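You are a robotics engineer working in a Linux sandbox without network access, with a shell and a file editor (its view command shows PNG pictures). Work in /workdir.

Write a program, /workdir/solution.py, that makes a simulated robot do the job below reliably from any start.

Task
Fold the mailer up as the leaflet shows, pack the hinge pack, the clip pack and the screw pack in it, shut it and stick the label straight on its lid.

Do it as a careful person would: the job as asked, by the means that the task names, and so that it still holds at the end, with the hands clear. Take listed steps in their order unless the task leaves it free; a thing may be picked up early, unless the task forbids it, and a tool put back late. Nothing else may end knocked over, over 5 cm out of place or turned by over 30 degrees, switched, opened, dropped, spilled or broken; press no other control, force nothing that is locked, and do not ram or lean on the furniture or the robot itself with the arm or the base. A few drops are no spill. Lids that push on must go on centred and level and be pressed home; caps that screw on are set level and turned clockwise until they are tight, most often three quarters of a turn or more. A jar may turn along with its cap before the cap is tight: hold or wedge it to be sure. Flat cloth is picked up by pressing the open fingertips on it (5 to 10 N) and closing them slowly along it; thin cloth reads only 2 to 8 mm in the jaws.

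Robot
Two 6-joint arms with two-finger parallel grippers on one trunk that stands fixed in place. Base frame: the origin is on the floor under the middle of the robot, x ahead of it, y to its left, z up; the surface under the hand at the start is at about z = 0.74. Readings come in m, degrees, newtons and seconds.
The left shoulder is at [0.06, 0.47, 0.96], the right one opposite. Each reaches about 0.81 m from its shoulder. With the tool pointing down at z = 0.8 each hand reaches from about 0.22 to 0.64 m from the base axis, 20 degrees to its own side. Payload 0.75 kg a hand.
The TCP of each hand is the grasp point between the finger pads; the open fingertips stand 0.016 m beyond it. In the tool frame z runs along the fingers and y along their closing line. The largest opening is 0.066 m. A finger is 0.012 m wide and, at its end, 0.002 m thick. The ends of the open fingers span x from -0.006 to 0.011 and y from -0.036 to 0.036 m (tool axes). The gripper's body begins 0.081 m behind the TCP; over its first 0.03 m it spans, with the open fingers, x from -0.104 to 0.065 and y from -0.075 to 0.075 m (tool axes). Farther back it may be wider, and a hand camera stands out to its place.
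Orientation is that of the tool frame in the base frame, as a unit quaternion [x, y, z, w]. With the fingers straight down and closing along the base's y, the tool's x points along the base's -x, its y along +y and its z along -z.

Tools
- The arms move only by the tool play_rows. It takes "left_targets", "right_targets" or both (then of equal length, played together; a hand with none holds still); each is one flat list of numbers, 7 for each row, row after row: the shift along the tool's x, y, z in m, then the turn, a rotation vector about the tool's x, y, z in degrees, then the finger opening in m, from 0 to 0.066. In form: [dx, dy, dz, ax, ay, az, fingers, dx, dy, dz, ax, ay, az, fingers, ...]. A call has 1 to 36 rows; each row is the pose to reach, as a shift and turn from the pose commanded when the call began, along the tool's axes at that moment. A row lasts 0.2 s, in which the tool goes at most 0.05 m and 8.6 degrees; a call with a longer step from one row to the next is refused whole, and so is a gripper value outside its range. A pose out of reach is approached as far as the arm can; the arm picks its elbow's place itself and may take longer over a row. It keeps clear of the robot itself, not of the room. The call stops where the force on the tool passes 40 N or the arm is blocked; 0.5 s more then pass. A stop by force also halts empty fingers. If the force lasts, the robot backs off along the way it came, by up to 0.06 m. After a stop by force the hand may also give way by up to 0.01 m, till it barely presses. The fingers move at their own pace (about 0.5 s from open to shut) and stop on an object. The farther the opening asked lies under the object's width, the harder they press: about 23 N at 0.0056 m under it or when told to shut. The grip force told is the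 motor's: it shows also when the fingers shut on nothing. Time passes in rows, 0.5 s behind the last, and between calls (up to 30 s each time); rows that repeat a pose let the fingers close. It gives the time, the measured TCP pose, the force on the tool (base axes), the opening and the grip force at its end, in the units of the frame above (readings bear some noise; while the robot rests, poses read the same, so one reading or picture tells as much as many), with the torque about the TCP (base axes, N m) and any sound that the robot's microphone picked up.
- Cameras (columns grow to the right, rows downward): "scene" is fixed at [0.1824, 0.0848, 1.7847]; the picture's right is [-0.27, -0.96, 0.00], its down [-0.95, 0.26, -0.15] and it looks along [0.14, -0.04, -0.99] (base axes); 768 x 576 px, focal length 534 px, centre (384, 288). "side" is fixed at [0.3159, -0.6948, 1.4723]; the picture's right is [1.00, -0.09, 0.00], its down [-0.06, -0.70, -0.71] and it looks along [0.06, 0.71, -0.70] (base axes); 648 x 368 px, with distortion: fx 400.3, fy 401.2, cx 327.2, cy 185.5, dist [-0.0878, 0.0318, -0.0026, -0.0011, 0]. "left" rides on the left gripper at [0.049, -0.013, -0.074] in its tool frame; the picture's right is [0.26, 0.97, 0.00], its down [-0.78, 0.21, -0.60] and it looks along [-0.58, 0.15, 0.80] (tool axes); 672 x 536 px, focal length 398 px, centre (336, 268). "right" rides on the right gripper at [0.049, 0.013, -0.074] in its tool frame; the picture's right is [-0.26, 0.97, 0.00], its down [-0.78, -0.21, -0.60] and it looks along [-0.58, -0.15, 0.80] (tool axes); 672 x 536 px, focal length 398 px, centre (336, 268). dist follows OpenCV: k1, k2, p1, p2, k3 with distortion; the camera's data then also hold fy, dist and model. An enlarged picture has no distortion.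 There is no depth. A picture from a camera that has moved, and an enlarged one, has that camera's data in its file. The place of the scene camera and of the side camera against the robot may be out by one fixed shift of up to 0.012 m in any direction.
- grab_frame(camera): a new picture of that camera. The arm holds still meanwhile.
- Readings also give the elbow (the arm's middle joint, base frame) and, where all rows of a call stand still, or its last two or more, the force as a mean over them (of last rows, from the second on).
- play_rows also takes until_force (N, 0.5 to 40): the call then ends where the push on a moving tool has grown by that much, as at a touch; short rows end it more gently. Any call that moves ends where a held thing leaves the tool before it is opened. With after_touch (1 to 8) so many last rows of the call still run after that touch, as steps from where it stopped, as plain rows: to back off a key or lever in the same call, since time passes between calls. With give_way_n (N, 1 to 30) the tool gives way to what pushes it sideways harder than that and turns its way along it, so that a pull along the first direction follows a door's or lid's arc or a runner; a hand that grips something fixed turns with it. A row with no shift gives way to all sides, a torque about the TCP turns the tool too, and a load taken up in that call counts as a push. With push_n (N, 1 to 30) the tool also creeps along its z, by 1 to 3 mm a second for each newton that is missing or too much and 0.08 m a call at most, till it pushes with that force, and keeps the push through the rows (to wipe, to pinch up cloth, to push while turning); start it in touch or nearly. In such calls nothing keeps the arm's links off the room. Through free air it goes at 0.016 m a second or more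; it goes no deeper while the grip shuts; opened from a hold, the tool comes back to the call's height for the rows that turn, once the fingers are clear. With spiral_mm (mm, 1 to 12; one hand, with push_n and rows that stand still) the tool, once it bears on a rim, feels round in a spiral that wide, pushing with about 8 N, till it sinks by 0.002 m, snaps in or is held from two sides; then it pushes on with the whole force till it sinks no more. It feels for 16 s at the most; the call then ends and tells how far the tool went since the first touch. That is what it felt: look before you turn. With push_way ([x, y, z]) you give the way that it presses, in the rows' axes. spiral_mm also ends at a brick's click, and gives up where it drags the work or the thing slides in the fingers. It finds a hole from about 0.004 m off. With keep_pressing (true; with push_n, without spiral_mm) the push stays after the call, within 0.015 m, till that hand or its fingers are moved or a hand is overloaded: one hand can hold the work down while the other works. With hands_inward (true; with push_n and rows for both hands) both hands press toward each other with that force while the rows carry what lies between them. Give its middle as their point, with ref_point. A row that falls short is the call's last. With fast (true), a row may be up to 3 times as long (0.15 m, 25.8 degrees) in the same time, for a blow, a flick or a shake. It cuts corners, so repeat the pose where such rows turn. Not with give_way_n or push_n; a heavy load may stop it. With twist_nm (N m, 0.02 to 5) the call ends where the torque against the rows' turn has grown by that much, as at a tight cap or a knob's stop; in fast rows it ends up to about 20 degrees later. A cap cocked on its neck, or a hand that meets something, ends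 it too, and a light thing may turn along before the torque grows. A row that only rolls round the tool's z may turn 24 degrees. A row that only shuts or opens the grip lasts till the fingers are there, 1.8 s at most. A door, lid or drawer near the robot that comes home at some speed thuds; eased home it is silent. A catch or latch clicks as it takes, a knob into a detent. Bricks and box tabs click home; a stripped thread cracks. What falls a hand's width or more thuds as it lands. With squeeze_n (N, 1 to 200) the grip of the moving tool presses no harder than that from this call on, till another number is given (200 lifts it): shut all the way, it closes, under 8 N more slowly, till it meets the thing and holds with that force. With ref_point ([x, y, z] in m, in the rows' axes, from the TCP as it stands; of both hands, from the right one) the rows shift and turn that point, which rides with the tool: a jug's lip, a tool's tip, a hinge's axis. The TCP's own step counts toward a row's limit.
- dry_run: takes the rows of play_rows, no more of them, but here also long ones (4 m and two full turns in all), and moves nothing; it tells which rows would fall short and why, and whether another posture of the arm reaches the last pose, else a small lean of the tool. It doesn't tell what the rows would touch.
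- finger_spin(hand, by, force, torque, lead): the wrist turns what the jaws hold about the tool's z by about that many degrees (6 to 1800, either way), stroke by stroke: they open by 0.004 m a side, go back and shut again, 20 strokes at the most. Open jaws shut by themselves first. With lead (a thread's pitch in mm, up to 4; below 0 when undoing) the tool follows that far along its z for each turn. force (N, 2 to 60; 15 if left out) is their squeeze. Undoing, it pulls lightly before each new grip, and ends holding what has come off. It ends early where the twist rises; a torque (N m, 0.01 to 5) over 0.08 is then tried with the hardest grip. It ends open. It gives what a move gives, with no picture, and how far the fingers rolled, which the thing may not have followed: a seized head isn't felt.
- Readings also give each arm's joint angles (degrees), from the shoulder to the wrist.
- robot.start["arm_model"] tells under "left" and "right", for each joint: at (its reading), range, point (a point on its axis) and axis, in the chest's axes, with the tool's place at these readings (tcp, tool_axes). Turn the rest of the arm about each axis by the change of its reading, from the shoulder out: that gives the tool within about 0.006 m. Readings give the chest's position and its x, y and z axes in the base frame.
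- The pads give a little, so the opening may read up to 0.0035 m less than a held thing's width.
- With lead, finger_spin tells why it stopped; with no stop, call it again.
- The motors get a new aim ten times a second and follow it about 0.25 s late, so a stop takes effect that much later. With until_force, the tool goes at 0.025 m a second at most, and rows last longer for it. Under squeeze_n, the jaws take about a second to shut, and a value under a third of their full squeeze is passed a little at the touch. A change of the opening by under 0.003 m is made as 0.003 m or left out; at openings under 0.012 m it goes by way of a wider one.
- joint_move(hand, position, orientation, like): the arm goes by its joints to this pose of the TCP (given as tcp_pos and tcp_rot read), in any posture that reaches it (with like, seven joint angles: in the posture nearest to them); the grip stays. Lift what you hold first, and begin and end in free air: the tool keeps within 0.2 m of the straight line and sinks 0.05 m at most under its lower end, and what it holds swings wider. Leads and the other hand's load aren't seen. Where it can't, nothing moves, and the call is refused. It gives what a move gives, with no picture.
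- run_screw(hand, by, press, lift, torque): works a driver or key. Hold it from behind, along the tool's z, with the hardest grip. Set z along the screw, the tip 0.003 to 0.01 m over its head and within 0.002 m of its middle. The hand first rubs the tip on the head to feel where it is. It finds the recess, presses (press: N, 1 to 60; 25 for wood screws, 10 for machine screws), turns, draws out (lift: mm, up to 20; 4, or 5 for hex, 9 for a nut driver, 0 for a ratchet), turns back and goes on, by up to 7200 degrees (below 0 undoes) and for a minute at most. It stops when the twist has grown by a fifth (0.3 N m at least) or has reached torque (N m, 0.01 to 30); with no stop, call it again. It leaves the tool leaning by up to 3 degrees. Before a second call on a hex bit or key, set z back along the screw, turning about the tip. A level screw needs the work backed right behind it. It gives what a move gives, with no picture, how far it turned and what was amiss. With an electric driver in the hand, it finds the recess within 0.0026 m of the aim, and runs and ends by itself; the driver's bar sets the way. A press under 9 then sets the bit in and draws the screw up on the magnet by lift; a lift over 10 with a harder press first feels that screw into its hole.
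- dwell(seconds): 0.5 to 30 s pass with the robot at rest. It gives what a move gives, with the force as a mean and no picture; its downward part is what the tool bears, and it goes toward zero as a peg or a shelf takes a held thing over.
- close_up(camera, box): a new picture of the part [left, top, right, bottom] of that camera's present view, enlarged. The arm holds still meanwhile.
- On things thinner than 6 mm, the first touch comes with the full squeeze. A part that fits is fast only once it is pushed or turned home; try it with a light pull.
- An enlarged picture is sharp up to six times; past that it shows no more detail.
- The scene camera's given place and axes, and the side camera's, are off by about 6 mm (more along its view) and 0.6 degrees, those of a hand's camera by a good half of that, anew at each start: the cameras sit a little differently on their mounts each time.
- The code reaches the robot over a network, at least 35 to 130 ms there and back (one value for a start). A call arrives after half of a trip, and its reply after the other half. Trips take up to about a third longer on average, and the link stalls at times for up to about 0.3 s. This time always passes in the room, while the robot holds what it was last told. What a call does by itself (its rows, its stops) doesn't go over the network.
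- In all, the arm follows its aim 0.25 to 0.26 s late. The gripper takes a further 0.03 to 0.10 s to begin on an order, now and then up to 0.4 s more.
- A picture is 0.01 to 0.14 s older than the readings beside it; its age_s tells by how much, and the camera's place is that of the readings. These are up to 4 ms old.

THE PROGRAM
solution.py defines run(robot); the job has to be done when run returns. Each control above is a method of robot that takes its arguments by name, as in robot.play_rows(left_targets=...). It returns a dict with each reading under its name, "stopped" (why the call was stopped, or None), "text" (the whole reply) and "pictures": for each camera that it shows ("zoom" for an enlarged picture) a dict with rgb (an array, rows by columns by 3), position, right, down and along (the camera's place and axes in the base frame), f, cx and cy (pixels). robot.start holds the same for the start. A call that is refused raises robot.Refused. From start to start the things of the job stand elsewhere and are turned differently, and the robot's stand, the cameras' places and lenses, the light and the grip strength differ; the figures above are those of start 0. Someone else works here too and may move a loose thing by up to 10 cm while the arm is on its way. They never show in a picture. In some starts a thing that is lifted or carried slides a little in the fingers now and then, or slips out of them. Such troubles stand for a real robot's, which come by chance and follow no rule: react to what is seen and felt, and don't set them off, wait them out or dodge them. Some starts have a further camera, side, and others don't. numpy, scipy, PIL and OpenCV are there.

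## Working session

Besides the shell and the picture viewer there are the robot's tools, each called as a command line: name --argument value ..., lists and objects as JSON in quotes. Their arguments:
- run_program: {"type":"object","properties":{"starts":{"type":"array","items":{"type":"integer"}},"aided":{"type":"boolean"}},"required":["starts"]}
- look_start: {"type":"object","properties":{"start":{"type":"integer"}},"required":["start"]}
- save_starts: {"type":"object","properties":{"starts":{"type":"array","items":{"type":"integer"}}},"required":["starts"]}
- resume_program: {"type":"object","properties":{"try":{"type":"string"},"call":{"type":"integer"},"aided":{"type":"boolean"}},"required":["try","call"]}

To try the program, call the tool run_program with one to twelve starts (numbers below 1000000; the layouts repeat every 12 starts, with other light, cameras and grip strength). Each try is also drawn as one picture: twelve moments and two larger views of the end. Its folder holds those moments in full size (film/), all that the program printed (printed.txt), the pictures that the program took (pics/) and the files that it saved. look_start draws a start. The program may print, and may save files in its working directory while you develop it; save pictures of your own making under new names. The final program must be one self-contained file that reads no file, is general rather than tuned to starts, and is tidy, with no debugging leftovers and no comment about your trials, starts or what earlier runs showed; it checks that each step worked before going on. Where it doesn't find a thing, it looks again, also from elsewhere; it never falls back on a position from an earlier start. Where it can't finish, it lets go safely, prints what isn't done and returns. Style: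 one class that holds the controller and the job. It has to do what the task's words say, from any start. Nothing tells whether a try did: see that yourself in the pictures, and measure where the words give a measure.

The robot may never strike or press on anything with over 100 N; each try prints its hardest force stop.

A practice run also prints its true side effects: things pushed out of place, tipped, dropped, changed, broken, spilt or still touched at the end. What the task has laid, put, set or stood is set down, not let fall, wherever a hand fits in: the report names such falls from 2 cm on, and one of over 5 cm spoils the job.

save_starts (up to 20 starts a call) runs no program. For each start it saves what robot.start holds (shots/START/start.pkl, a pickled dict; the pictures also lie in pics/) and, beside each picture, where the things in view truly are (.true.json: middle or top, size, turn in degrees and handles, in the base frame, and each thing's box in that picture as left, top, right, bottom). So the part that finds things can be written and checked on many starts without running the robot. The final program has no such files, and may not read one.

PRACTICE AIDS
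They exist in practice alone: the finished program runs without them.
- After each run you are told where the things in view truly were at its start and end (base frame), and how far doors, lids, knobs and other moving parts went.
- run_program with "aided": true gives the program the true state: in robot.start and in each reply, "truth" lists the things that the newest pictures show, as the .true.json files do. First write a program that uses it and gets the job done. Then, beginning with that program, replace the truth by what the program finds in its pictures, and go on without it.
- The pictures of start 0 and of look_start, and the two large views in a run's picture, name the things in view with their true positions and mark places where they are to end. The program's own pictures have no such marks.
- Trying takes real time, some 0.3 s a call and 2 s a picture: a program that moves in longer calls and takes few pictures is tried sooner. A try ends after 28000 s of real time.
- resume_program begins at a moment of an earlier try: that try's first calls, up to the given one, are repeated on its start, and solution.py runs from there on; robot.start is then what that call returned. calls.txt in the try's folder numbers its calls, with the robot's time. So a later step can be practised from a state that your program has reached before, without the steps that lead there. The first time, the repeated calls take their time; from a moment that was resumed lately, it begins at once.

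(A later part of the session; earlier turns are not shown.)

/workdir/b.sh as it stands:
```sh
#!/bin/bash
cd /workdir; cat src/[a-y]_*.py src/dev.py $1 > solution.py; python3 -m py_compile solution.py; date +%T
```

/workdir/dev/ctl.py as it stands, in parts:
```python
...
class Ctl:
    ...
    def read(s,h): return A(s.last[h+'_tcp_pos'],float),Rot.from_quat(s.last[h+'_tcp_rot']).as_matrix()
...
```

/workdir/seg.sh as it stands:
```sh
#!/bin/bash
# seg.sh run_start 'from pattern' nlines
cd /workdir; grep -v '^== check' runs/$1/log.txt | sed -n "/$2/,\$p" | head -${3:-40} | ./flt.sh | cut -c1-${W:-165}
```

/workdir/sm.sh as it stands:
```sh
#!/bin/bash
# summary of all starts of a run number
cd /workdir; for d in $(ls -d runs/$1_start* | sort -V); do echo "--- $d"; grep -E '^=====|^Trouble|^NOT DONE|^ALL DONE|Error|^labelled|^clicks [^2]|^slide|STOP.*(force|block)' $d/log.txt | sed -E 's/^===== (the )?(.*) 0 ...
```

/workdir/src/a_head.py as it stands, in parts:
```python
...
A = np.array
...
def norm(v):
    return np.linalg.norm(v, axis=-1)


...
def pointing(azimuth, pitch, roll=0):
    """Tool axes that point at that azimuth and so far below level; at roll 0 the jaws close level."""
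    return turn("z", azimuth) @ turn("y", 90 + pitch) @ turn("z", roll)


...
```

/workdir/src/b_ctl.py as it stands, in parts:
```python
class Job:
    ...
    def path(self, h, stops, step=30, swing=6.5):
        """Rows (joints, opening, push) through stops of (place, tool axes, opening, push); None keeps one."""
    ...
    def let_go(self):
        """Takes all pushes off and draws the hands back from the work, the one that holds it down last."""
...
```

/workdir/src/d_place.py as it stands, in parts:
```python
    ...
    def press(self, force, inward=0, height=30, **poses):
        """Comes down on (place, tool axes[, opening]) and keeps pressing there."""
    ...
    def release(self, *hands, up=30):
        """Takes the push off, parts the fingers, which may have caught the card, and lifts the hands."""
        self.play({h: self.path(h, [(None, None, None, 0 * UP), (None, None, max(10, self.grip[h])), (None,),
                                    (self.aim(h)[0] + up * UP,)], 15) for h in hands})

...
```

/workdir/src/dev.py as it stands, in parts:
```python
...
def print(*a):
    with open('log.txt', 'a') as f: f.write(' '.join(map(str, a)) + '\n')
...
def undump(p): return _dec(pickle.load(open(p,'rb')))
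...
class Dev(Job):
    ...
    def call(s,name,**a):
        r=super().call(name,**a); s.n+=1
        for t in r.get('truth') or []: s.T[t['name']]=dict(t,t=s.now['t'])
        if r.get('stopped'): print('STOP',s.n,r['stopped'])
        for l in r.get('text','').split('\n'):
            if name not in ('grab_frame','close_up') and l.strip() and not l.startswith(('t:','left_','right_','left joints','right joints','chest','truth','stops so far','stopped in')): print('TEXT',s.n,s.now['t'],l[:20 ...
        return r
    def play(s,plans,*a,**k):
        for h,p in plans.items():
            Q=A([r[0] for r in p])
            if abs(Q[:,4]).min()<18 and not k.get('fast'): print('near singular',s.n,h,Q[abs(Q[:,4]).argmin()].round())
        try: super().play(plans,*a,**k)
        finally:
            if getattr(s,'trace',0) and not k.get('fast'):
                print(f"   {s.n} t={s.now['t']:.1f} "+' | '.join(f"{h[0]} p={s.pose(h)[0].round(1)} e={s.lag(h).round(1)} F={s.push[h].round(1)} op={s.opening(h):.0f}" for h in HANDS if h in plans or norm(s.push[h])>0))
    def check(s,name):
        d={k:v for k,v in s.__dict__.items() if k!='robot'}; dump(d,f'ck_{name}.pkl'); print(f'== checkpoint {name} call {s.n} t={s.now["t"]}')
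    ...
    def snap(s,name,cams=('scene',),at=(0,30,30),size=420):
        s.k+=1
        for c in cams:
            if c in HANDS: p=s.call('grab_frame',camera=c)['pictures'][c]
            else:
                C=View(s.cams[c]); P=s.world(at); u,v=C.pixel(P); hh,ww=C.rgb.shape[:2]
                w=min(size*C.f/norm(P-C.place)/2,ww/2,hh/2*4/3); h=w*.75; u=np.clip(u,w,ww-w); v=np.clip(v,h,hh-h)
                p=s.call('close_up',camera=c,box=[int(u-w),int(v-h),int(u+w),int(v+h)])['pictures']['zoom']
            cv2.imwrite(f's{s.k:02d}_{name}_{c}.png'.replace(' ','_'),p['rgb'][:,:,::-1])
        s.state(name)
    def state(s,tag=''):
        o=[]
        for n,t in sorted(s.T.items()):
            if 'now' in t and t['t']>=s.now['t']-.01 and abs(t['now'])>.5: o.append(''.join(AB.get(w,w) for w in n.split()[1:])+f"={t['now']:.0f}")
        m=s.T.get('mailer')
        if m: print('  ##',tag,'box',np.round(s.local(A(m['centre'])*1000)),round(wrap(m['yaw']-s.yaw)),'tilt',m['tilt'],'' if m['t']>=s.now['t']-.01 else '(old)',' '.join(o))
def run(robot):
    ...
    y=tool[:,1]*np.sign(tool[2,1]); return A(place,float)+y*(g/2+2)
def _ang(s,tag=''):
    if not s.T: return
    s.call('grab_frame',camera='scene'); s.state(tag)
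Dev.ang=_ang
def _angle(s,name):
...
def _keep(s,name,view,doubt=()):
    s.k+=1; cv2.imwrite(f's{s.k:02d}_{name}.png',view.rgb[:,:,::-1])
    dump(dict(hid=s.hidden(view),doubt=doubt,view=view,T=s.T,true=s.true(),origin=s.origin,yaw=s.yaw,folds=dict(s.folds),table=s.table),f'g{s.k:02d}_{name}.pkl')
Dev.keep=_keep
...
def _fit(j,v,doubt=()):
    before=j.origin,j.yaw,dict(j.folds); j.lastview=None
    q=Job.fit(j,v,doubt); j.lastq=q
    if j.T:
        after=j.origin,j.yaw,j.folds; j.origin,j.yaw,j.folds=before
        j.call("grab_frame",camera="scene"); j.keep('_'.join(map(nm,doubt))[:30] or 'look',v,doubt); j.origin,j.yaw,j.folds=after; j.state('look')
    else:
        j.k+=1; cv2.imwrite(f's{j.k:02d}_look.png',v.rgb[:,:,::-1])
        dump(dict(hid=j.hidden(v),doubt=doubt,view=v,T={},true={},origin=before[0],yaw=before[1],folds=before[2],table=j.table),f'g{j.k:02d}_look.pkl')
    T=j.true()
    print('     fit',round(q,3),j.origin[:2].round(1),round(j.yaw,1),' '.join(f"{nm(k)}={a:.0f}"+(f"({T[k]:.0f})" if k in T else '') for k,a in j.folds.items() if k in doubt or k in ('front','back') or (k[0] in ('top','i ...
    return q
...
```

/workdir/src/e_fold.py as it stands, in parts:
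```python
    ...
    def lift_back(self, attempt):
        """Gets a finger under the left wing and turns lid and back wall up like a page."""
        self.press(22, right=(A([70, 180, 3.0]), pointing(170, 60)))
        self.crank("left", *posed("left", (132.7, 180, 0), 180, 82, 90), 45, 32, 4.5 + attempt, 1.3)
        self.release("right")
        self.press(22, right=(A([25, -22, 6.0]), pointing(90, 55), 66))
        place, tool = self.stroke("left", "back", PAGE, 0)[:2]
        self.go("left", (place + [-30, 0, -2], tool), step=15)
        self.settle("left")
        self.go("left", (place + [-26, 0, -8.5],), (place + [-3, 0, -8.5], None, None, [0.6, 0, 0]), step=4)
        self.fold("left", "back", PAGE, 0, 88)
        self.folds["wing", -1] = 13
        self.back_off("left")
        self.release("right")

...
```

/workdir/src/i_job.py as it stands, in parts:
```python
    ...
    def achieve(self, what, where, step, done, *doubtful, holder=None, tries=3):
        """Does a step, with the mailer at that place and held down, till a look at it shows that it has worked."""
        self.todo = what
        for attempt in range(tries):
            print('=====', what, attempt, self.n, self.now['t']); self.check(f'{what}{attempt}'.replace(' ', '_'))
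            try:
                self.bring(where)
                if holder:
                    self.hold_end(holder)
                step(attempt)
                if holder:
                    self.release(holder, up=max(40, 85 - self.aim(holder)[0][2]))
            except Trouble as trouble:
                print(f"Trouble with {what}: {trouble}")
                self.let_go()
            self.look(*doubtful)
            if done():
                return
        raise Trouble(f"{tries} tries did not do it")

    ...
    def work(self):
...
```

```bash
cd /workdir && cat src/f_pack.py src/g_shut.py src/h_label.py
```

```text
    # ------------------------------------------------------------------ the packs
    def find_pack(self, view, name):
        """Where a view shows a pack: its foot in the base frame, its yaw and its size as it lies; or None."""
        channel, least, (length, width, height), _ = PACKS[name]
        own = view.soft[..., channel]
        mask = (own - np.delete(view.soft, channel, 2).max(2)) / (own + 20) > least
        mask = cv2.morphologyEx(mask.astype(np.uint8), cv2.MORPH_CLOSE, np.ones((7, 7), np.uint8))
        ways, found = A([turn("z", angle)[:2, 0] for angle in range(0, 360, 10)]).T, []
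        for blob in cv2.findContours(mask, cv2.RETR_EXTERNAL, cv2.CHAIN_APPROX_SIMPLE)[0]:
            pixels = cv2.convexHull(blob)[:, 0] + 0.5
            outline = view.point(pixels, self.table + height)
            middle, area = outline.mean(0), cv2.contourArea(outline[:, :2].astype(np.float32))
            if not (0.25 < area / (length * width) < 3 and 170 < middle[0] < 760 and abs(middle[1]) < 640):
                continue
            scale = norm(middle - view.place) / view.f
            for size, yaw in product(A([(length, width, height), (length, height, width)]), (0, 60, 120)):
                def misfit(x):
                    corners = (CUBE * size) @ turn("z", x[2]).T + [x[0], x[1], self.table]
                    return scale * ((view.pixel(corners) @ ways).max(0) - (pixels @ ways).max(0) - 0.5)
                fit = least_squares(misfit, [*middle[:2], yaw], loss="cauchy", f_scale=1.5, max_nfev=30)
                found.append((fit.cost + 25 * (size[2] > height), A([*fit.x[:2], self.table]), fit.x[2], size))
        self.cost = min(found, key=lambda f: f[0])[0] if found else None
        return min(found, key=lambda f: f[0])[1:] if found else None

    def locate(self, name):
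        """Notes where a pack lies, by the scene camera or else by the left hand's from several places."""
        for vantage in (None, (400, 60), (330, 300), (480, 300), (330, 480), (480, 480), (400, -100)):
            if vantage:
                self.fly(left=(self.local([*vantage, self.table + 200]), pointing(-35 - self.yaw, 72, 180), 66))
            seen = self.find_pack(self.scene_view(), name)
            seen = seen and self.find_pack(self.scene_view(seen[0], 300), name)
            seen = seen or self.find_pack(self.hand_view("left"), name)
            if seen:
                self.packs[name] = seen
                print('locate', name, seen, self.cost)
                return
        raise Trouble(f"the {name} is not to be seen")

    def pack_top(self, name):
        """Points on a pack's top, in the base frame."""
        foot, yaw, size = self.packs[name]
        return foot + (PACK_TOP * size) @ turn("z", yaw).T

    def in_mailer(self, name):
        return (abs(self.local(self.packs[name][0])[:2]) < [90, 54]).all()

    def stowed(self, name):
        """Whether a pack lies at its place in the mailer and leaves room for wings and tuck flap."""
        top = self.local(self.pack_top(name))[:, :2]
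        return (abs(top - [0, 10]) < [82, 46]).all() and norm(top.mean(0) - PACKS[name][3]) < 16

    def slide_pack(self, h, name):
        """Slides a pack by a fingertip on its top: in the mailer to its place, else to a free spot near by."""
        foot, _, size = self.packs[name]
        start, points = self.local(foot) + size * UP, self.obstacles(h, name)
        if self.in_mailer(name):
            tracks = [np.linspace(start, [*PACKS[name][3], start[2]], 3) + 3 * UP]
        else:
            tracks = [np.linspace(start, self.local([x, y, self.table + size[2]]), 5)
                      for x in range(320, 561, 20) for y in range(290, 471, 20)]
        track = min(tracks, key=lambda track: norm(track[-1] - start) + 4 * sum(
            max(0, 65 - norm(points - place).min()) for place in track[1:]))
        tools = [pointing(azimuth - self.yaw, pitch, 180) for pitch in (78, 62) for azimuth in (-35, 0, -70, 35, -105)]
        tool = max(tools, key=lambda tool: min(min(20, clearance(points, place, tool)) - 30 * (not self.easy(h, place, tool))
                                               for place in track))
        print('slide', name, self.world(track[0]), self.world(track[-1]))
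        self.drag({h: (track, tool)}, 6)

    def make_room(self):
        """Slides packs aside that lie where the mailer's left end is to be folded."""
        for name in PACKS:
            for _ in range(3):
                self.locate(name)
                if not (abs(self.pack_top(name)[:, :2] - [430, 0]) < [140, 234]).all(1).any():
                    break
                self.slide_pack("left", name)
                self.park("left")

    def grasp_for(self, h, name):
        """Fingertip place and tool axes with which a hand can take a pack by its long sides, or None."""
        foot, yaw, size = self.packs[name]
        place, points = self.local(foot) + (size[2] - 11 + 3 * self.in_mailer(name)) * UP, self.obstacles(h, name)

        def ease(tool):
            joints = [self.solve(h, place + way, tool) for way in (0, 62 * UP + 12 * tool[:, 0])]
            if any(q is None for q in joints):
                return -1
            return min(12, clearance(points, place, tool, size[1] + 20), *(min(q[2] - 20, q[4] - 10, 175 - abs(q[5])) for q in joints))

        tool = max((pointing(yaw - self.yaw + flip, pitch, 180) for pitch in (72, 81, 62) for flip in (0, 180)), key=ease)
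        return (place, tool) if ease(tool) > 3 else None

    def holding(self, h, name):
        if abs(self.opening(h) + 1.5 - self.packs[name][2][1]) > 5:
            raise Trouble(f"the {name} is not in the fingers")

    def close_in(self, h, name):
        """Brings a hand over a pack and checks its place from there; gives the grasp, or None if there is none."""
        for _ in range(4):
            grasp, (foot, yaw, _) = self.grasp_for(h, name), self.packs[name]
            if grasp is None:
                return None
            self.fly(**{h: (grasp[0] + 62 * UP + 12 * grasp[1][:, 0], grasp[1], 66)})
            self.call("dwell", seconds=0.5)
            seen = self.find_pack(self.hand_view(h), name)
            if seen is None:
                raise Trouble(f"the {name} is not where it was")
            self.packs[name] = seen
            print('seen', name, seen, self.cost, seen[0] - foot)
            if norm(seen[0] - foot) < 14 and abs(wrap(seen[1] - yaw, 180)) < 20:
                return self.grasp_for(h, name)
        raise Trouble(f"the {name} keeps moving")

    def take_pack(self, h, name, place, tool):
        """Grips a pack gently and lifts it clear."""
        self.fly(**{h: (place + 26 * UP, tool, self.packs[name][2][1] + 20)})
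        self.settle(h, within=1.5)
        self.go(h, (place,), step=10)
        if self.lag(h)[2] > 4:
            raise Trouble(f"a finger came down on the {name}")
        self.go(h, (None, None, 0), (None,), (None,), squeeze_n=12)
        self.holding(h, name)
        self.go(h, (place + (34 + 42 * self.in_mailer(name)) * UP,), step=12)
        self.holding(h, name)

    def carry_pack(self, h, name):
        """Carries a pack to beside the mailer, where the hand has room to turn."""
        joints = [self.goal[h]] + [row[0] for row in self.route(h, A([270 * SIDE[h], -45, 55]), pointing(90, 88, 180), 0, name)]
        self.play({h: [(a + (b - a) * k / 3, 0, 0 * UP) for a, b in zip(joints, joints[1:]) for k in (1, 2, 3)]})
        self.holding(h, name)

    def put_pack(self, h, name):
        """Sets a pack down at its place in the mailer, the hand leaning off the side wall."""
        (x, y), size = PACKS[name][3], self.packs[name][2]
        place, tool = A([x, y, size[2] - 8 + abs(x) / 12]), turn("y", -x / 4) @ pointing(90, 72, 180)
        above = place + 68 * UP + [0, -16, 0]
        self.go(h, ([180 * SIDE[h], -40, above[2] + 6], pointing(90, 82, 180)), step=20)
        self.holding(h, name)
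        self.check_place()
        self.go(h, (above, tool), step=20)
        self.holding(h, name)
        self.go(h, (place + 24 * UP,), step=15)
        self.settle(h, within=1.2)
        self.go(h, (place,), (None, None, None, -3 * UP), step=6)
        self.holding(h, name)
        self.go(h, (None, None, size[1] + 6, 0 * UP), (None,))
        self.go(h, (place - 25 * tool[:, 2],), (above + 15 * UP,), step=12)

    def set_down(self, h):
        """Lowers what a hand may hold till it bears on something."""
        while self.grip[h] == 0 and self.opening(h) > 10 and self.aim(h)[0][2] > 9 and self.lag(h)[2] < 5:
            self.go(h, (self.aim(h)[0] - 6 * UP,))

    def stow(self, h, name):
        """Puts a pack into the mailer, or slides it if the fingers have no room round it."""
        grasp = self.close_in(h, name)
        if grasp is None:
            self.slide_pack(h, name)
            return
        try:
            self.take_pack(h, name, *grasp)
            self.carry_pack(h, name)
            self.put_pack(h, name)
        except Trouble:
            self.set_down(h)
            raise

    # ------------------------------------------------------------------ the lid
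    def crease_wing(self, h, angle):
        """Pushes a wing over while the other hand, astride the front wall, presses on the floor."""
        holder, stops = OTHER[h], []
        for y, z, pitch in ((-62, 85, 72), (-61, 28, 75), (-65, 13, 86), (-66, 3, 90)):
            place, tool = posed(holder, (0, y, z), 90, pitch, 82)
            stops.append((place, turn("y", 7 * SIDE[holder]) @ tool, 56))
        self.fly(**{holder: stops[0]})
        self.settle(holder, within=3)
        self.go(holder, *stops[1:3], step=15)
        self.settle(holder, within=1.5)
        self.go(holder, stops[3], (None, None, None, -22 * UP), step=6)
        self.ang('held')
        self.push_over(h, ("wing", SIDE[h]), WING, angle, 14, 7)
        self.go(holder, (None, None, None, 0 * UP), *stops[2::-1], step=15)

    def crease_tuck(self, h, angle):
        """Clamps the tuck flap by its corner and turns it about its crease."""
        def stop(angle, opening, back=0):
            axes, shift, _ = panels({**self.folds, "tuck": angle})["tuck"]
            place, tool = posed(h, (52, 238, 1.5), 208, 0, -90)
            return axes @ (place - back * tool[:, 2]) + shift, axes @ tool, opening

        start, rest = self.folds["tuck"], SET * angle
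        self.fly(**{h: stop(start, 36, 60)})
        self.go(h, stop(start, 36), step=20)
        self.settle(h, within=1.5)
        self.go(h, stop(start, 0), (None,), squeeze_n=12)
        self.ang('clamped')
        self.go(h, *[(*stop(a, 0), [0, 0.8, 0]) for a in np.linspace(start, angle, 20)[1:]])
        self.call("dwell", seconds=4)
        self.ang('tuck')
        self.go(h, *[(*stop(a, 0), 0 * UP) for a in np.linspace(angle, rest, 8)[1:]])
        self.go(h, stop(rest, 26), (None,), stop(rest, 26, 60))
        self.folds["tuck"] = rest

    def shut_stops(self, h, keys):
        stops = []
        for lid, y, pitch, opening, push_y, push_z in keys:
            tool = turn("y", 14 * SIDE[h]) @ pointing(90, pitch, -90 * SIDE[h])
            far = spot({"back": 91, "lid": lid - 1}, "lid", -8 * SIDE[h], y, 0)
            stops.append((far - opening / 2 * tool[:, 1] * np.sign(tool[1, 1]), tool, opening, A([0, push_y, push_z])))
        return stops

    def pinch_stop(self, h, lid, tuck):
        """The stop at which the fingertips hold lid and tuck flap at these angles."""
        folds = {"back": 91, "lid": lid - 1, "tuck": tuck}
        _, y, z = spot(folds, "lid", 0, 176, 0) - spot(folds, "tuck", 0, 254, 0)
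        pitch = 92 - np.degrees(np.arctan2(z, y))
        return self.shut_stops(h, [(lid, 176, pitch, min(66, np.hypot(y, z)), -0.2, -0.3 - (lid - 46) / 12)])[0]

    def tuck_in(self, h, most):
        """Tips the lid forward and pinches the tuck flap in, to that angle, as it nears the front wall."""
        tipped = self.folds["lid"] > 35
        stops = self.shut_stops(h, STRADDLE[1:] if tipped else TIP_LID)
        self.fly(**{h: (stops[0][0] + 55 * UP, *stops[0][1:3])})
        self.go(h, stops[0], step=20)
        if not tipped:
            self.go(h, *stops[1:], step=8)
            self.call("dwell", seconds=8)
        self.go(h, *self.shut_stops(h, STRADDLE[2:] if tipped else STRADDLE), step=12)
        self.ang('rest')
        for tuck in np.linspace(72, most, 8):
            place, tool, opening, push = self.pinch_stop(h, 47, tuck)
            self.go(h, (place, tool, None, push), (place, tool, opening), squeeze_n=20)
        self.ang('pinched')
        for lid, less in ((54, 0), (61, 0), (66, 3), (70, 10)):
            self.go(h, self.pinch_stop(h, lid, most - less), step=5)
            self.ang(lid)

    def shut_lid(self, h, attempt):
        """Gets the tuck flap behind the front wall and presses the lid home."""
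        stops = self.shut_stops(h, PRESS_LID)
        if self.folds["lid"] < 68:
            self.tuck_in(h, 128 + 4 * attempt)
        else:
            stops = stops[2:]
            self.fly(**{h: (stops[0][0] + 50 * UP, *stops[0][1:3])})
        self.go(h, *stops, step=5)
        self.call("dwell", seconds=8)
        self.ang('shut')
        self.release(h, up=50)
        self.folds.update(LID_STATES[-1])

    def lid_is_shut(self):
        """Measures the lid from the side, as a view from above does not show how high it stands."""
        self.fly(left=(*posed("left", (190, -25, 135), 180, 55), 66))
        self.call("dwell", seconds=0.5)
        frame = self.origin, self.yaw
        self.fit(self.hand_view("left"), ["lid"])
        self.origin, self.yaw = frame
        return self.folds["lid"] > 78
    # ------------------------------------------------------------------ the label
    def seek_label(self, view):
        """Where a scene view best shows a white label on a dark feeder, as a label pose."""
        colours, grid = self.plan_view(view, self.table + FEEDER_HEIGHT, 2.5)
        white = np.log(cv2.morphologyEx(colours.min(2), cv2.MORPH_CLOSE, np.ones((5, 5), np.uint8)) + 15)
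        white = cv2.copyMakeBorder(white, *[45] * 4, cv2.BORDER_REPLICATE)
        near = np.uint8((abs(grid - [470, -380]) < [190, 200]).all(-1))     # within the right hand's reach
        offsets, best = np.moveaxis(np.mgrid[-45:46, -45:46], 0, -1) * 2.5, (-np.inf,)
        for yaw in range(0, 360, 5):
            x, y = np.moveaxis(offsets @ turn("z", yaw)[:2, :2], -1, 0)
            label = (abs(x) < 28) & (abs(y) < 41)
            parts = (x > 33) & (x < 55) & (abs(y - 25) < 38), (x < -33) & (x > -55) & (abs(y - 25) < 38), (abs(x) < 50) & (abs(y - 68) < 22)
            light, *dark = (cv2.matchTemplate(white, np.float32(part / part.sum()), cv2.TM_CCORR) for part in (label, *parts))
            _, score, _, (j, i) = cv2.minMaxLoc(light - np.max(dark, 0), near)
            best = max(best, (score, *grid[i, j], yaw))
        self.cost = best[0]
        return A([*best[1:3], self.table + FEEDER_HEIGHT, wrap(best[3]), 0, 0])

    @staticmethod
    def label_axes(pose):
        return turn("z", pose[3]) @ turn("x", -pose[4]) @ turn("y", pose[5])

    def fit_label(self, view, guess, spread, start=-50):
        """Fits the label's pose (base place, yaw, dip, roll) to its outline from `start` along it on; None if it isn't there."""
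        scale = view.f / norm(guess[:3] - view.place)
        white = np.log(cv2.morphologyEx(view.soft[..., 2], cv2.MORPH_CLOSE, np.ones((2 * int(1.5 * scale) + 3,) * 2, np.uint8)) + 15)
        rim, out = LABEL_RIM[LABEL_RIM[:, 1] > start], LABEL_OUT[LABEL_RIM[:, 1] > start]

        def misfit(pose):
            error = ((view.pixel(pose[:3] + rim @ self.label_axes(pose).T) - at) * normal).sum(1)[fall > 0.1]
            return np.r_[np.arcsinh(error / (reach / 6)), (pose - guess) / spread]

        pose = guess
        for reach in np.maximum(3, scale * A([14, 10, 5, 2, 1])):
            axes = self.label_axes(pose)
            at, normal, fall = view.edges(white, pose[:3] + rim @ axes.T, np.cross(UP, out) @ axes.T, out @ axes.T, reach)
            pose = least_squares(misfit, pose, max_nfev=20).x
        self.cost = (abs(misfit(pose)[:-6]) < 1.7).sum() / len(rim)
        return pose if (abs(misfit(pose)[:-6]) < 1.7).sum() > 0.55 * len(rim) else None

    def take_label(self, h):
        """Grips the label by the end that stands out over its feeder and peels it off."""
        def grasp(pose, y, z, opening=None):
            axes = turn("z", pose[3] - self.yaw)
            return self.local(pose[:3]) + axes @ [0, y, z], axes @ pointing(90, 28, 90), opening

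        pose = self.seek_label(self.scene_view())
        pose = self.fit_label(self.scene_view(pose[:3], 260), pose, A([8, 8, 0.5, 8, 0.5, 0.5]))
        if pose is None:
            raise Trouble("the label is not on its feeder")
        print('label', pose, self.cost)
        self.rebend(h, -1)
        self.fly(**{h: grasp(pose, -55, 38, 66)})
        self.settle(h, within=2)
        pose = self.fit_label(self.hand_view(h), pose, A([8, 8, 8, 3, 3, 3]))
        if pose is None:
            raise Trouble("the hand's camera does not show the label")
        print('label', pose, self.cost)
        self.go(h, grasp(pose, -56, 13, 30), step=12)
        self.settle(h, within=1.5)
        self.go(h, grasp(pose, -29, 2), step=7)
        self.settle(h, within=1.2)
        self.go(h, (None, None, 0), (None,), (None,), squeeze_n=15)
        self.go(h, *[grasp(pose, y, z) for y, z in ((-26, 12), (-20, 30), (-13, 60), (-13, 95))], step=6)

    def aim_label(self, h):
        """Holds the label over its place on the lid, steering by the scene camera."""
        place, yaw, bias = LABEL_PLACE + [0, -16, 50], 0, np.zeros(3)
        self.fly(**{h: (place + 30 * UP, pointing(90, 28, 90))})
        for _ in range(5):
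            self.go(h, (place, pointing(90 + yaw, 28, 90)), step=12)
            self.settle(h)
            self.fit(self.scene_view(self.world([0, 0, 30]), 420))
            tip, tool = self.pose(h)
            guess = np.r_[self.world(tip + 23 * tool[:, 2] - 2.5 * UP) + bias, self.yaw + yaw, 35, 0]
            pose = self.fit_label(self.scene_view(guess[:3], 240), guess, A([8, 8, 1, 5, 1, 1]), -12)
            if pose is None:
                raise Trouble("the label is not in the fingers")
            far = self.local(pose[:3] + 42.5 * self.label_axes(pose)[:, 1])
            miss, askew = (LABEL_PLACE + [0, 41, 0] - far) * [1, 1, 0], wrap(self.yaw - pose[3])
            print('aim', pose, self.cost, miss, askew); self.ang()
            if norm(miss) < 2 and abs(askew) < 0.8:
                return
            bias += pose[:3] - guess[:3]
            place, yaw = (far + miss + turn("z", askew) @ (tip - far)) * [1, 1, 0] + place * UP, yaw + askew
        if norm(miss) > 4 or abs(askew) > 2:
            raise Trouble("the label cannot be held over its place")

    def lay_label(self, h):
        """Lays the label down from its far edge on; the other hand holds it there while the finger is drawn out."""
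        over = self.aim(h)[0] * [1, 1, 0] + LABEL_PLACE * UP
        self.go(h, *[(over + [0, y, z],) for y, z in ((0, 37), (-4, 30), (-8.5, 21), (-11, 12), (-12, 6))], step=3)
        self.press(8, **{OTHER[h]: (LABEL_PLACE + [0, 18, 3], pointing(90 + 90 * SIDE[OTHER[h]], 62))})
        self.go(h, (None, None, 7), (None,), (over + [0, -22, 8],), step=3)
        self.go(h, (over + [0, -42, 12],), step=5)
        self.go(h, (over + [25, -42, 30],), (over + [60, -25, 80],), step=15)
        self.release(OTHER[h], up=70)

    def dab_label(self, h):
        """Presses the label down all over; rubbing would shift the mailer."""
        tool = pointing(90, 84)
        self.fly(**{h: (LABEL_PLACE + [0, 34, 30], tool, 0)})
        for opening, places in ((0, (34, 11, -11, -34)), (44, (-35, -12, 12, 35))):
            for y in places:
                above = LABEL_PLACE + [0, y, 12]
                self.go(h, (above, tool, opening), (None,), step=12)
                self.settle(h, within=2.5)
                self.go(h, (above - 12 * UP,), (None, None, None, -11 * UP), *[(None,)] * 5, (None, None, None, 0 * UP), (above,), step=6)
        self.go(h, (above + 50 * UP,))

    def labelled(self):
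        """Whether the label lies straight on the lid, clear of its edges."""
        guess = np.r_[self.world(LABEL_PLACE), self.yaw, 0, 0]
        pose = self.fit_label(self.scene_view(guess[:3], 240), guess, A([8, 8, 0.5, 5, 1, 1]))
        print('labelled', None if pose is None else (self.local(pose[:3]), wrap(pose[3] - self.yaw)), self.cost)
        return pose is not None and abs(wrap(pose[3] - self.yaw)) < 4 and abs(self.local(pose[:3])[1] - LABEL_PLACE[1]) < 9

    def stick_label(self):
        self.take_label("right")
        self.aim_label("right")
        self.lay_label("right")
```

View /workdir/start0/pics/000_scene.png

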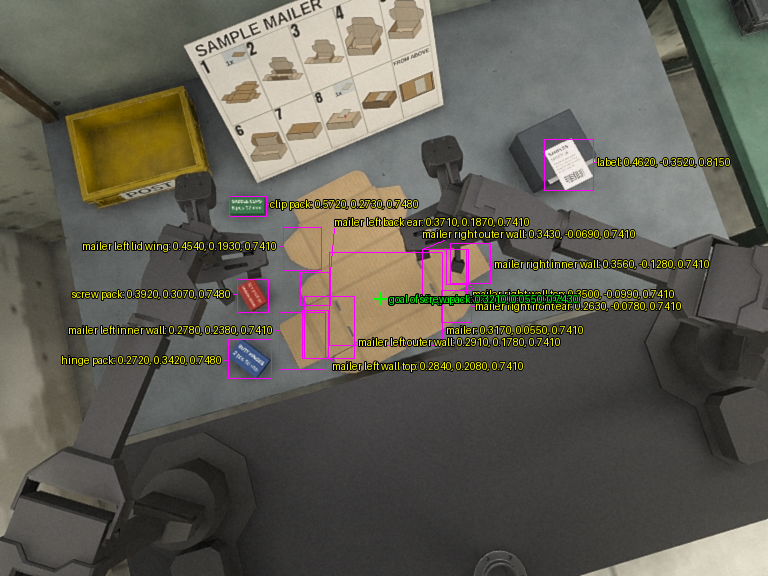

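```bash
cd /workdir && ./sm.sh 091; ls runs | tail -20; ls runs/091_start0 | head -60; df -h /workdir | tail -1; cat flt.sh lr.sh dev/mont.py
```

```text
--- runs/091_start0
raising the lid; **raising the lid 1@170; Trouble with raising the lid: the finger missed a flap's edge **raising the lid 2@199; Trouble with raising the lid: the finger missed a flap's edge NOT DONE raising the lid 3 tries did not do it 
--- runs/091_start1
raising the lid; front wall; Trouble with the front wall: the finger missed a flap's edge **front wall 1@219; back wall; left end; right end; STOP 470 stopped in row 2 (right hand): the force on the tool passed its limit at 40 N (the readings are from after the stop); the commanded pose is n Trouble with the right inner wall: stopped in row 2 (right hand): the force on the tool passed its limit at 40 N (the readings are from after the stop **right inner wall 1@477; clicks 0 **right inner wall 2@504; clicks 0 NOT DONE the right inner wall 3 tries did not do it 
--- runs/091_start2
walls; **back wall 1@264; left end; clicks 0 **left inner wall 1@393; clicks 0 **left inner wall 2@421; clicks 0 NOT DONE the left inner wall 3 tries did not do it 
--- runs/091_start3
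raising the lid; front wall; Trouble with the front wall: the finger missed a flap's edge **front wall 1@234; back wall; left end; right ears; right side wall; **right side wall 1@456; right inner wall; hinge pack; clip pack; screw pack; tuck flap; Trouble with the tuck flap: a hand finds nothing to press on **tuck flap 1@613; left wing; right wing; shutting the lid; Trouble with shutting the lid: a hand finds nothing to press on label; Trouble with the label: the label is not in the fingers labelled None 0.20652173913043478 **label 1@719; Trouble with the label: a hand finds nothing to press on labelled None 0.20652173913043478 **label 2@732; Trouble with the label: a hand finds nothing to press on labelled None 0.20652173913043478 NOT DONE the label 3 tries did not do it 
--- runs/091_start4
slide clip pack [466.22 250.47 756.72] [460.   290.   756.72] walls; Trouble with the back wall: the left hand cannot reach [546.  55. 820.] **back wall 1@279; Trouble with the back wall: the left hand cannot reach [552.  72. 822.] **back wall 2@291; Trouble with the back wall: the left hand cannot reach [552.  73. 822.] NOT DONE the back wall 3 tries did not do it 
--- runs/091_start11
slide hinge pack [409.22 230.31 756.47] [400.   290.   756.47] walls; left end; clicks 0 **left inner wall 1@348; STOP 356 stopped in row 9 (left hand): the force on the tool passed its limit at 40 N (the readings are from after the stop); the commanded pose is no Trouble with the left inner wall: stopped in row 9 (left hand): the force on the tool passed its limit at 40 N (the readings are from after the stop); **left inner wall 2@363; right end; hinge pack; clip pack; screw pack; tuck flap; **tuck flap 1@605; **tuck flap 2@629; NOT DONE the tuck flap 3 tries did not do it 
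079_start4
080_start4
081_start4
082_start4
083_start4
084_start4
085_start4
086_start4
087_start4
088_start4
089_start0
089_start11
089_start4
090_start11
091_start0
091_start1
091_start11
091_start2
091_start3
091_start4
calls.txt
ck_end.pkl
ck_raising_the_lid0.pkl
ck_raising_the_lid1.pkl
ck_raising_the_lid2.pkl
film
film.png
g01_back.pkl
g02_back.pkl
g03_back.pkl
log.txt
pics
printed.txt
s01_back.png
s02_back.png
s03_back.png
s04_end_scene.png
solution.py
/dev/vda        252G  5.4G   76G   7% /
#!/bin/bash
sed -E 's/ [LR](be|fe|ow)=(89|90|91)//g; s/ [LR]iw=(98|99)//g; s/ [LR]wt=(80|81)//g; s/ (bw|fw)=(88|89|90)//g' | cut -c1-${W:-200}
#!/bin/bash
# last run: print, and montage of snaps.  usage: lr.sh cols width [glob]
cd /workdir; python3 -c "import cv2,numpy;cv2.imwrite(\"tmp/a.png\",numpy.zeros((8,8),\"uint8\"))"; D=$(ls -d runs/* | sort -V | tail -1); date +%T; echo $D
cat $D/log.txt 2>/dev/null | tail -${N:-70}
if [ -n "$1" ] && ls $D/${3:-s[0-9]*.png} >/dev/null 2>&1; then python3 dev/mont.py tmp/a.png $1 $2 $(cd $D; ls ${3:-s[0-9]*.png} | sed "s#^#$D/#"); fi
import sys,cv2,numpy as np,glob,os
# usage: mont.py out cols width files...
out,cols,w=sys.argv[1],int(sys.argv[2]),int(sys.argv[3]); ims=[]
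for f in sys.argv[4:]:
    im=cv2.imread(f); h=w*3//4; s=min(w/im.shape[1],h/im.shape[0]); im=cv2.resize(im,None,fx=s,fy=s,interpolation=cv2.INTER_AREA)
    c=np.zeros((h,w,3),np.uint8); c[:im.shape[0],:im.shape[1]]=im[:h,:w]; cv2.putText(c,os.path.basename(f)[:-4],(4,16),0,.55,(0,255,255),2); ims.append(c)
while len(ims)%cols: ims.append(np.zeros_like(ims[0]))
cv2.imwrite(out,np.vstack([np.hstack(ims[i:i+cols]) for i in range(0,len(ims),cols)]))
```

```bash
cd /workdir && for s in 0 1 2 3 4 11; do echo "-- $s"; ./seg.sh 091_start$s 'raising the lid 0' 9; done; python3 dev/mont.py tmp/a.png 4 400 runs/091_start0/s0*.png
```

```text
-- 0
===== raising the lid 0 128 138.1
crank 4.5 -2.4 -2.5 [-3.75 -0.73 -0.47] False
  more -5.7 -0.7
  more -3.8 -1.1
  more -3.3 -1.5
held t=208.4 l p=[-93.8   9.3 136.6] err=[ 2.8 -0.7  4.4] rot=[ 0.4 -0.8 -0.2] op=65.8
  ##  box [  1. -10.   1.] -1 tilt 0  
  ## look box [ 3. -9.  2.] -1 tilt 0  
     fit 0.949 [344.6  -8.8] -88.2 front=2 back=-1
-- 1
===== raising the lid 0 128 135.6
crank 4.5 -0.1 2.4 [1.89 0.77 3.2 ] False
held t=201.8 l p=[-100.     7.5  130.7] err=[-3.4 -2.6 -1.5] rot=[-0.2  0.5 -0. ] op=66.0
  ##  box [-8.  1.  1.] 1 tilt 0  Llidwing=27 lid=7
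  ## look box [-3.  1.  1.] 1 tilt 0  
     fit 0.953 [345.6 -12.4] -91.7 front=4 back=47
===== the front wall 0 168 211.5
  ## look box [-4.  2.  1.] 0 tilt 0  
     fit 0.953 [381.3 -19. ] -91.0 front=5 back=45
-- 2
===== raising the lid 0 140 147.4
crank 4.5 -1.3 -0.7 [-0.63  2.39  1.51] False
held t=213.6 l p=[-96.3   9.2 131.2] err=[ 0.3 -0.8 -1. ] rot=[ 0.   0.4 -0.4] op=65.9
  ##  box [ 1. -1.  1.] 0 tilt 0  bw=92 Llidwing=22 lid=7
  ## look box [ 2. -1.  1.] 0 tilt 0  
     fit 0.969 [341.4 -11.4] -89.6 front=-2 back=48
===== the front wall 0 177 223.3
  ## look box [ 2. -1.  1.] 0 tilt 0  
     fit 0.965 [380.1 -19.3] -88.7 front=-5 back=45
-- 3
===== raising the lid 0 140 159.8
crank 4.5 -1.1 1.6 [-0.59 -1.55  0.39] False
held t=231.2 l p=[-98.9   7.7 131.6] err=[-2.2 -2.3 -0.6] rot=[ 0.3  0.4 -0.5] op=66.1
  ##  box [-4.  3.  1.] 1 tilt 0  bw=91 Llidwing=22 lid=7
  ## look box [-3.  2.  1.] 0 tilt 0  
     fit 0.953 [338.  -14.2] -89.3 front=2 back=48
===== the front wall 0 180 241.3
  ## look box [-3.  3.  1.] 0 tilt 0  
     fit 0.948 [382.4 -17.9] -88.2 front=5 back=45
-- 4
===== raising the lid 0 176 209.2
crank 4.5 -0.3 1.1 [-2.29 -0.64 -2.73] False
held t=271.7 l p=[-97.8   9.5 133.8] err=[-1.2 -0.5  1.6] rot=[ 0.3 -0.  -0.2] op=65.9
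  ##  box [-6.  0.  1.] 1 tilt 0  Llidwing=18 lid=7
  ## look box [-5.  2.  1.] 1 tilt 0  
     fit 0.957 [339.7  -7.5] -93.0 front=2 back=47
===== the front wall 0 217 281.4
  ## look box [-5.  2.  1.] 1 tilt 0  
     fit 0.937 [382.1 -19.9] -91.6 front=3 back=44
-- 11
===== raising the lid 0 137 151.9
crank 4.5 -1.6 -0.3 [0.01 0.92 1.73] False
held t=214.1 l p=[-98.    9.5 132.8] err=[-1.4 -0.5  0.6] rot=[ 0.2  0.1 -0.4] op=65.9
  ##  box [-5. -2.  2.] 1 tilt 0  bw=91 Llidwing=22 lid=7
  ## look box [-2. -3.  2.] 1 tilt 0  
     fit 0.96 [341.6 -12.2] -89.6 front=3 back=48
===== the front wall 0 177 223.9
  ## look box [-2. -2.  2.] 1 tilt 0  
     fit 0.952 [377.9 -17.9] -88.7 front=4 back=46
```

View /workdir/tmp/a.png

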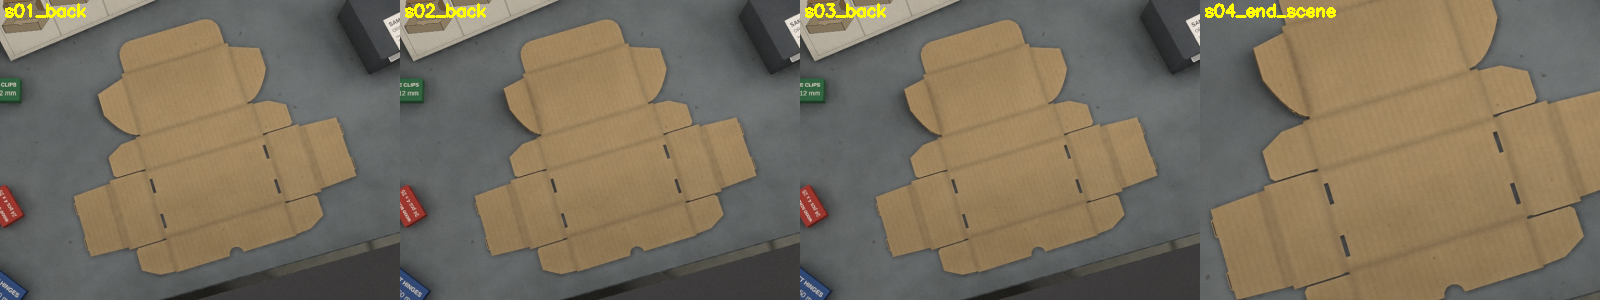

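```bash
cd /workdir && python3 - <<'E'
import re
s=open('src/dev.py').read()
s=s.replace("""            if getattr(s,'trace',0) and not k.get('fast'):
                print(f"   {s.n}""","""            if not k.get('fast'):
                print(f"~ {s.n}""")
s=s.replace("""    if not s.T: return
    s.call('grab_frame',camera='scene'); s.state(tag)
""","""    if not s.T: return
    s.snap(str(tag),cams=[c for c in ('side','scene') if c in s.cams]+list(cams),size=440)
""").replace("def _ang(s,tag=''):","def _ang(s,tag='',*cams):")
s=s.replace("s{s.k:02d}_","s{s.k:03d}_").replace("s{j.k:02d}_","s{j.k:03d}_").replace("g{s.k:02d}_","g{s.k:03d}_").replace("g{j.k:02d}_","g{j.k:03d}_")
s=s.replace("print('  ##',tag,'box'","print(f'  #{s.k}',tag,'box'")
s+='''
class Enough(Exception): pass
def _attempts(j,what,tries):
    skip=getattr(j,'skip',None); first=0
    if getattr(j,'ending',0): raise Enough
    if skip: j.skip=None; first=int(skip[-1])
    if getattr(j,'until',None) and j.until in what: j.ending=1
    for a in range(first,tries):
        print('=====',what,a,j.n,j.now['t']); j.check(f'{what}{a}'.replace(' ','_')); yield a
Dev.attempts=_attempts
def _skipper(name):
    def f(j,*a,**k):
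        skip=getattr(j,'skip',None)
        if skip and not (name=='achieve' and a[0].replace(' ','_')==skip[:-1]): return
        return getattr(Job,name)(j,*a,**k)
    setattr(Dev,name,f)
for n_ in ('achieve','get_ready','view_room','make_room','locate'): _skipper(n_)
def resume(robot,until=None):
    import glob
    F=sorted((abs(float(l.split('t=')[1])-robot.start['t']),f,l.split()[2]) for f in glob.glob('/workdir/runs/*/log.txt') if f>'/workdir/runs/089' for l in open(f) if l.startswith('== checkpoint') and l.split()[2][-1].isdigit())
    F=[(d,os.path.dirname(f)+f'/ck_{n}.pkl',n) for d,f,n in F if d<0.06]
    F=[x for x in F if norm(A(undump(x[1])['now']['left_tcp_pos'])-robot.start['left_tcp_pos'])<.002 and norm(A(undump(x[1])['now']['right_joint angles'])-robot.start['right_joint angles'])<.3]
    print('resume',F[0]); j=Dev(robot,load=F[0][1]); j.skip=F[0][2]; j.until=until; j.ending=0
    return j
def finish(j):
    try: j.work(); print('ALL DONE')
    except Enough: print('ENOUGH')
    except Trouble as t:
        print('NOT DONE',j.todo,t); j.let_go()
    j.snap('end',size=400); j.check('end')
'''
open('src/dev.py','w').write(s)
s=open('src/i_job.py').read()
s=s.replace("""        for attempt in range(tries):
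            print('=====', what, attempt, self.n, self.now['t']); self.check(f'{what}{attempt}'.replace(' ', '_'))
""","""        for attempt in self.attempts(what, tries):
""")
open('src/i_job.py','w').write(s)
s=open('src/e_fold.py').read()
s=s.replace("""        self.release("right")
        self.press(22, right=(A([25, -22, 6.0]), pointing(90, 55), 66))
""","""        self.release("right")
        self.press(22, right=(A([25, -22, 6.0]), pointing(90, 55), 66))
        self.ang('cranked', 'left')
""").replace("""None, None, [0.6, 0, 0]), step=4)
""","""None, None, [0.6, 0, 0]), step=4)
        self.ang('under', 'left')
""")
open('src/e_fold.py','w').write(s)
E
cat > dev/full.py <<'E'
def main(robot):
    finish(Dev(robot))
E
cat > r.sh <<'E'
#!/bin/bash
# r.sh 'until' : build a solution that resumes at the matching checkpoint and stops after that step
cd /workdir; echo "def main(robot):
    finish(resume(robot, ${1:+\"$1\"}))" > dev/r.py; ./b.sh dev/r.py
E
cat > seg.sh <<'E'
#!/bin/bash
# [T=1] seg.sh run_start 'from pattern' nlines
cd /workdir; grep -v '^== check' runs/$1/log.txt | grep -v "^${T:+ZZ}~" | sed -n "/$2/,\$p" | head -${3:-40} | ./flt.sh | cut -c1-${W:-165}
E
cat > pic.sh <<'E'
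#!/bin/bash
# pic.sh run_start cols width glob... -> tmp/a.png
cd /workdir/runs/$1; c=$2; w=$3; shift 3; python3 ../../dev/mont.py ../../tmp/a.png $c $w $(for g in "$@"; do ls $g 2>/dev/null; done)
E
chmod +x r.sh pic.sh; ./r.sh 'raising the lid'
```

```text
13:00:05
```

resume_program --try "091_start0" --call 128 --aided true

```text
start 0: the program ran to its end; ended at 145 s after 0 calls; force stops 0; side effects: none; picture: runs/092_start0/film.png
truly, at the start (base frame, m): mailer middle [0.317, 0.055, 0.741], turned -78.0 degrees; hinge pack middle [0.272, 0.342, 0.748], turned -142.0 degrees; mailer inside top [0.321, 0.055, 0.743], turned -78.0 degrees; clip pack middle [0.572, 0.273, 0.748], turned -105.0 degrees; screw pack middle [0.392, 0.307, 0.748], turned 17.0 degrees; label middle [0.462, -0.352, 0.815], turned -79.0 degrees; mailer right outer wall middle [0.343, -0.069, 0.741], turned to -0.0 degrees (shut 90.0, open 0.0); mailer right wall top middle [0.35, -0.099, 0.741], turned to 0.0 degrees (shut 90.0, open 0.0); mailer left back ear middle [0.371, 0.187, 0.741], turned to 0.0 degrees (shut 90.0, open 0.0); mailer right back ear middle [0.42, -0.045, 0.741], turned to 0.0 degrees (shut 90.0, open 0.0); mailer left lid wing middle [0.454, 0.193, 0.741], turned to 0.0 degrees (shut 90.0, open 0.0); mailer right inner wall middle [0.356, -0.128, 0.741], turned to 0.0 degrees (shut 90.0, open 0.0); mailer right front ear middle [0.263, -0.078, 0.741], turned to -0.0 degrees (shut 90.0, open 0.0); mailer left inner wall middle [0.278, 0.238, 0.741], turned to 0.0 degrees (shut 90.0, open 0.0); mailer left wall top middle [0.284, 0.208, 0.741], turned to 0.0 degrees (shut 90.0, open 0.0); mailer left outer wall middle [0.291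, 0.178, 0.741], turned to -0.0 degrees (shut 90.0, open 0.0)
truly, at the end (base frame, m): mailer middle [0.336, -0.016, 0.742], turned -88.0 degrees; hinge pack middle [0.272, 0.342, 0.748], turned -142.0 degrees; mailer inside top [0.34, -0.015, 0.743], turned -88.0 degrees; clip pack middle [0.572, 0.273, 0.748], turned -105.0 degrees; screw pack middle [0.392, 0.307, 0.748], turned 17.0 degrees; label middle [0.462, -0.352, 0.815], turned -79.0 degrees; label feeder middle [0.501, -0.344, 0.777], turned -79.0 degrees; mailer right inner wall middle [0.341, -0.203, 0.742], turned to -0.0 degrees (shut 90.0, open 0.0); mailer left inner wall middle [0.331, 0.172, 0.742], turned to -0.0 degrees (shut 90.0, open 0.0); mailer right wall top middle [0.34, -0.172, 0.742], turned to -0.0 degrees (shut 90.0, open 0.0); mailer left wall top middle [0.332, 0.141, 0.742], turned to -0.0 degrees (shut 90.0, open 0.0); mailer right outer wall middle [0.339, -0.141, 0.742], turned to 0.0 degrees (shut 90.0, open 0.0); mailer right front ear middle [0.259, -0.136, 0.742], turned to 0.0 degrees (shut 90.0, open 0.0); mailer left outer wall middle [0.333, 0.11, 0.742], turned to 0.0 degrees (shut 90.0, open 0.0); mailer right back ear middle [0.419, -0.132, 0.742], turned to 0.0 degrees (shut 90.0, open 0.0); mailer left front ear middle [0.253, 0.101, 0.742], turned to 0.0 degrees (shut 90.0, open 0.0)
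truly, parts that move: mailer right outer wall turns from 90 (shut) to 0 (open) degrees: -0 at the start, -0 to 0.1 on the way, 0 at the end; mailer right wall top turns from 90 (shut) to 0 (open) degrees: 0 at the start, 0 to 0 on the way, -0 at the end; mailer left back ear turns from 90 (shut) to 0 (open) degrees: 0 at the start, 0 to 0.1 on the way, 0.1 at the end; mailer right back ear turns from 90 (shut) to 0 (open) degrees: 0 at the start, 0 to 0 on the way, 0 at the end; mailer left lid wing turns from 90 (shut) to 0 (open) degrees: 0 at the start, 0 to 0.1 on the way, 0.1 at the end; mailer right inner wall turns from 90 (shut) to 0 (open) degrees: 0 at the start, 0 to 0 on the way, -0 at the end; mailer right front ear turns from 90 (shut) to 0 (open) degrees: -0 at the start, -0 to -0 on the way, 0 at the end; mailer left inner wall turns from 90 (shut) to 0 (open) degrees: 0 at the start, 0 to 0 on the way, -0 at the end
```

```bash
cd /workdir && cat runs/092_start0/log.txt; grep checkpoint runs/091_start0/log.txt; sed -n 120,132p runs/091_start0/calls.txt | cut -c1-150
```

```text
Traceback (most recent call last):
  File "solution.py", line 1820, in run
    try: main(robot)
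  File "solution.py", line 1890, in main
    finish(resume(robot, "raising the lid"))
  File "solution.py", line 1881, in resume
    print('resume',F[0]); j=Dev(robot,load=F[0][1]); j.skip=F[0][2]; j.until=until; j.ending=0
IndexError: list index out of range

== checkpoint raising_the_lid0 call 128 t=138.1
== checkpoint raising_the_lid1 call 170 t=218.4
== checkpoint raising_the_lid2 call 199 t=259.5
== checkpoint end call 217 t=285.8
120 138.1 s grab_frame
121 138.5 s close_up
122 142.6 s grab_frame
123 143.8 s grab_frame
124 144.0 s close_up
125 144.2 s grab_frame
126 144.3 s close_up
127 144.5 s grab_frame
128 144.7 s close_up
129 147.2 s play_rows
130 148.2 s play_rows
131 149.0 s play_rows
132 149.8 s play_rows
```

```bash
cd /workdir && python3 - <<'E'
s=open('src/dev.py').read()
a=s.index("    F=[(d,os.path.dirname(f)"); b=s.index("    print('resume'")
s=s[:a]+"""    T=robot.start['t']; G=[]
    for d,f,n in F:
        if d>40: break
        c=undump(os.path.dirname(f)+f'/ck_{n}.pkl'); L=open(os.path.dirname(f)+'/calls.txt').read().split('\\n') if os.path.exists(os.path.dirname(f)+'/calls.txt') else []
        if any(l.startswith(f"{c['n']} {T:.1f} s") for l in L): G.append((d,os.path.dirname(f)+f'/ck_{n}.pkl',n))
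    F=G
"""+s[b:]
open('src/dev.py','w').write(s)
E
./r.sh 'raising the lid'; head -3 runs/090_start11/calls.txt; tail -2 runs/090_start11/calls.txt
```

```text
13:02:52
1 2.1 s play_rows
2 2.9 s joint_move
3 3.6 s joint_move
535 853.8 s play_rows
536 856.0 s play_rows
```

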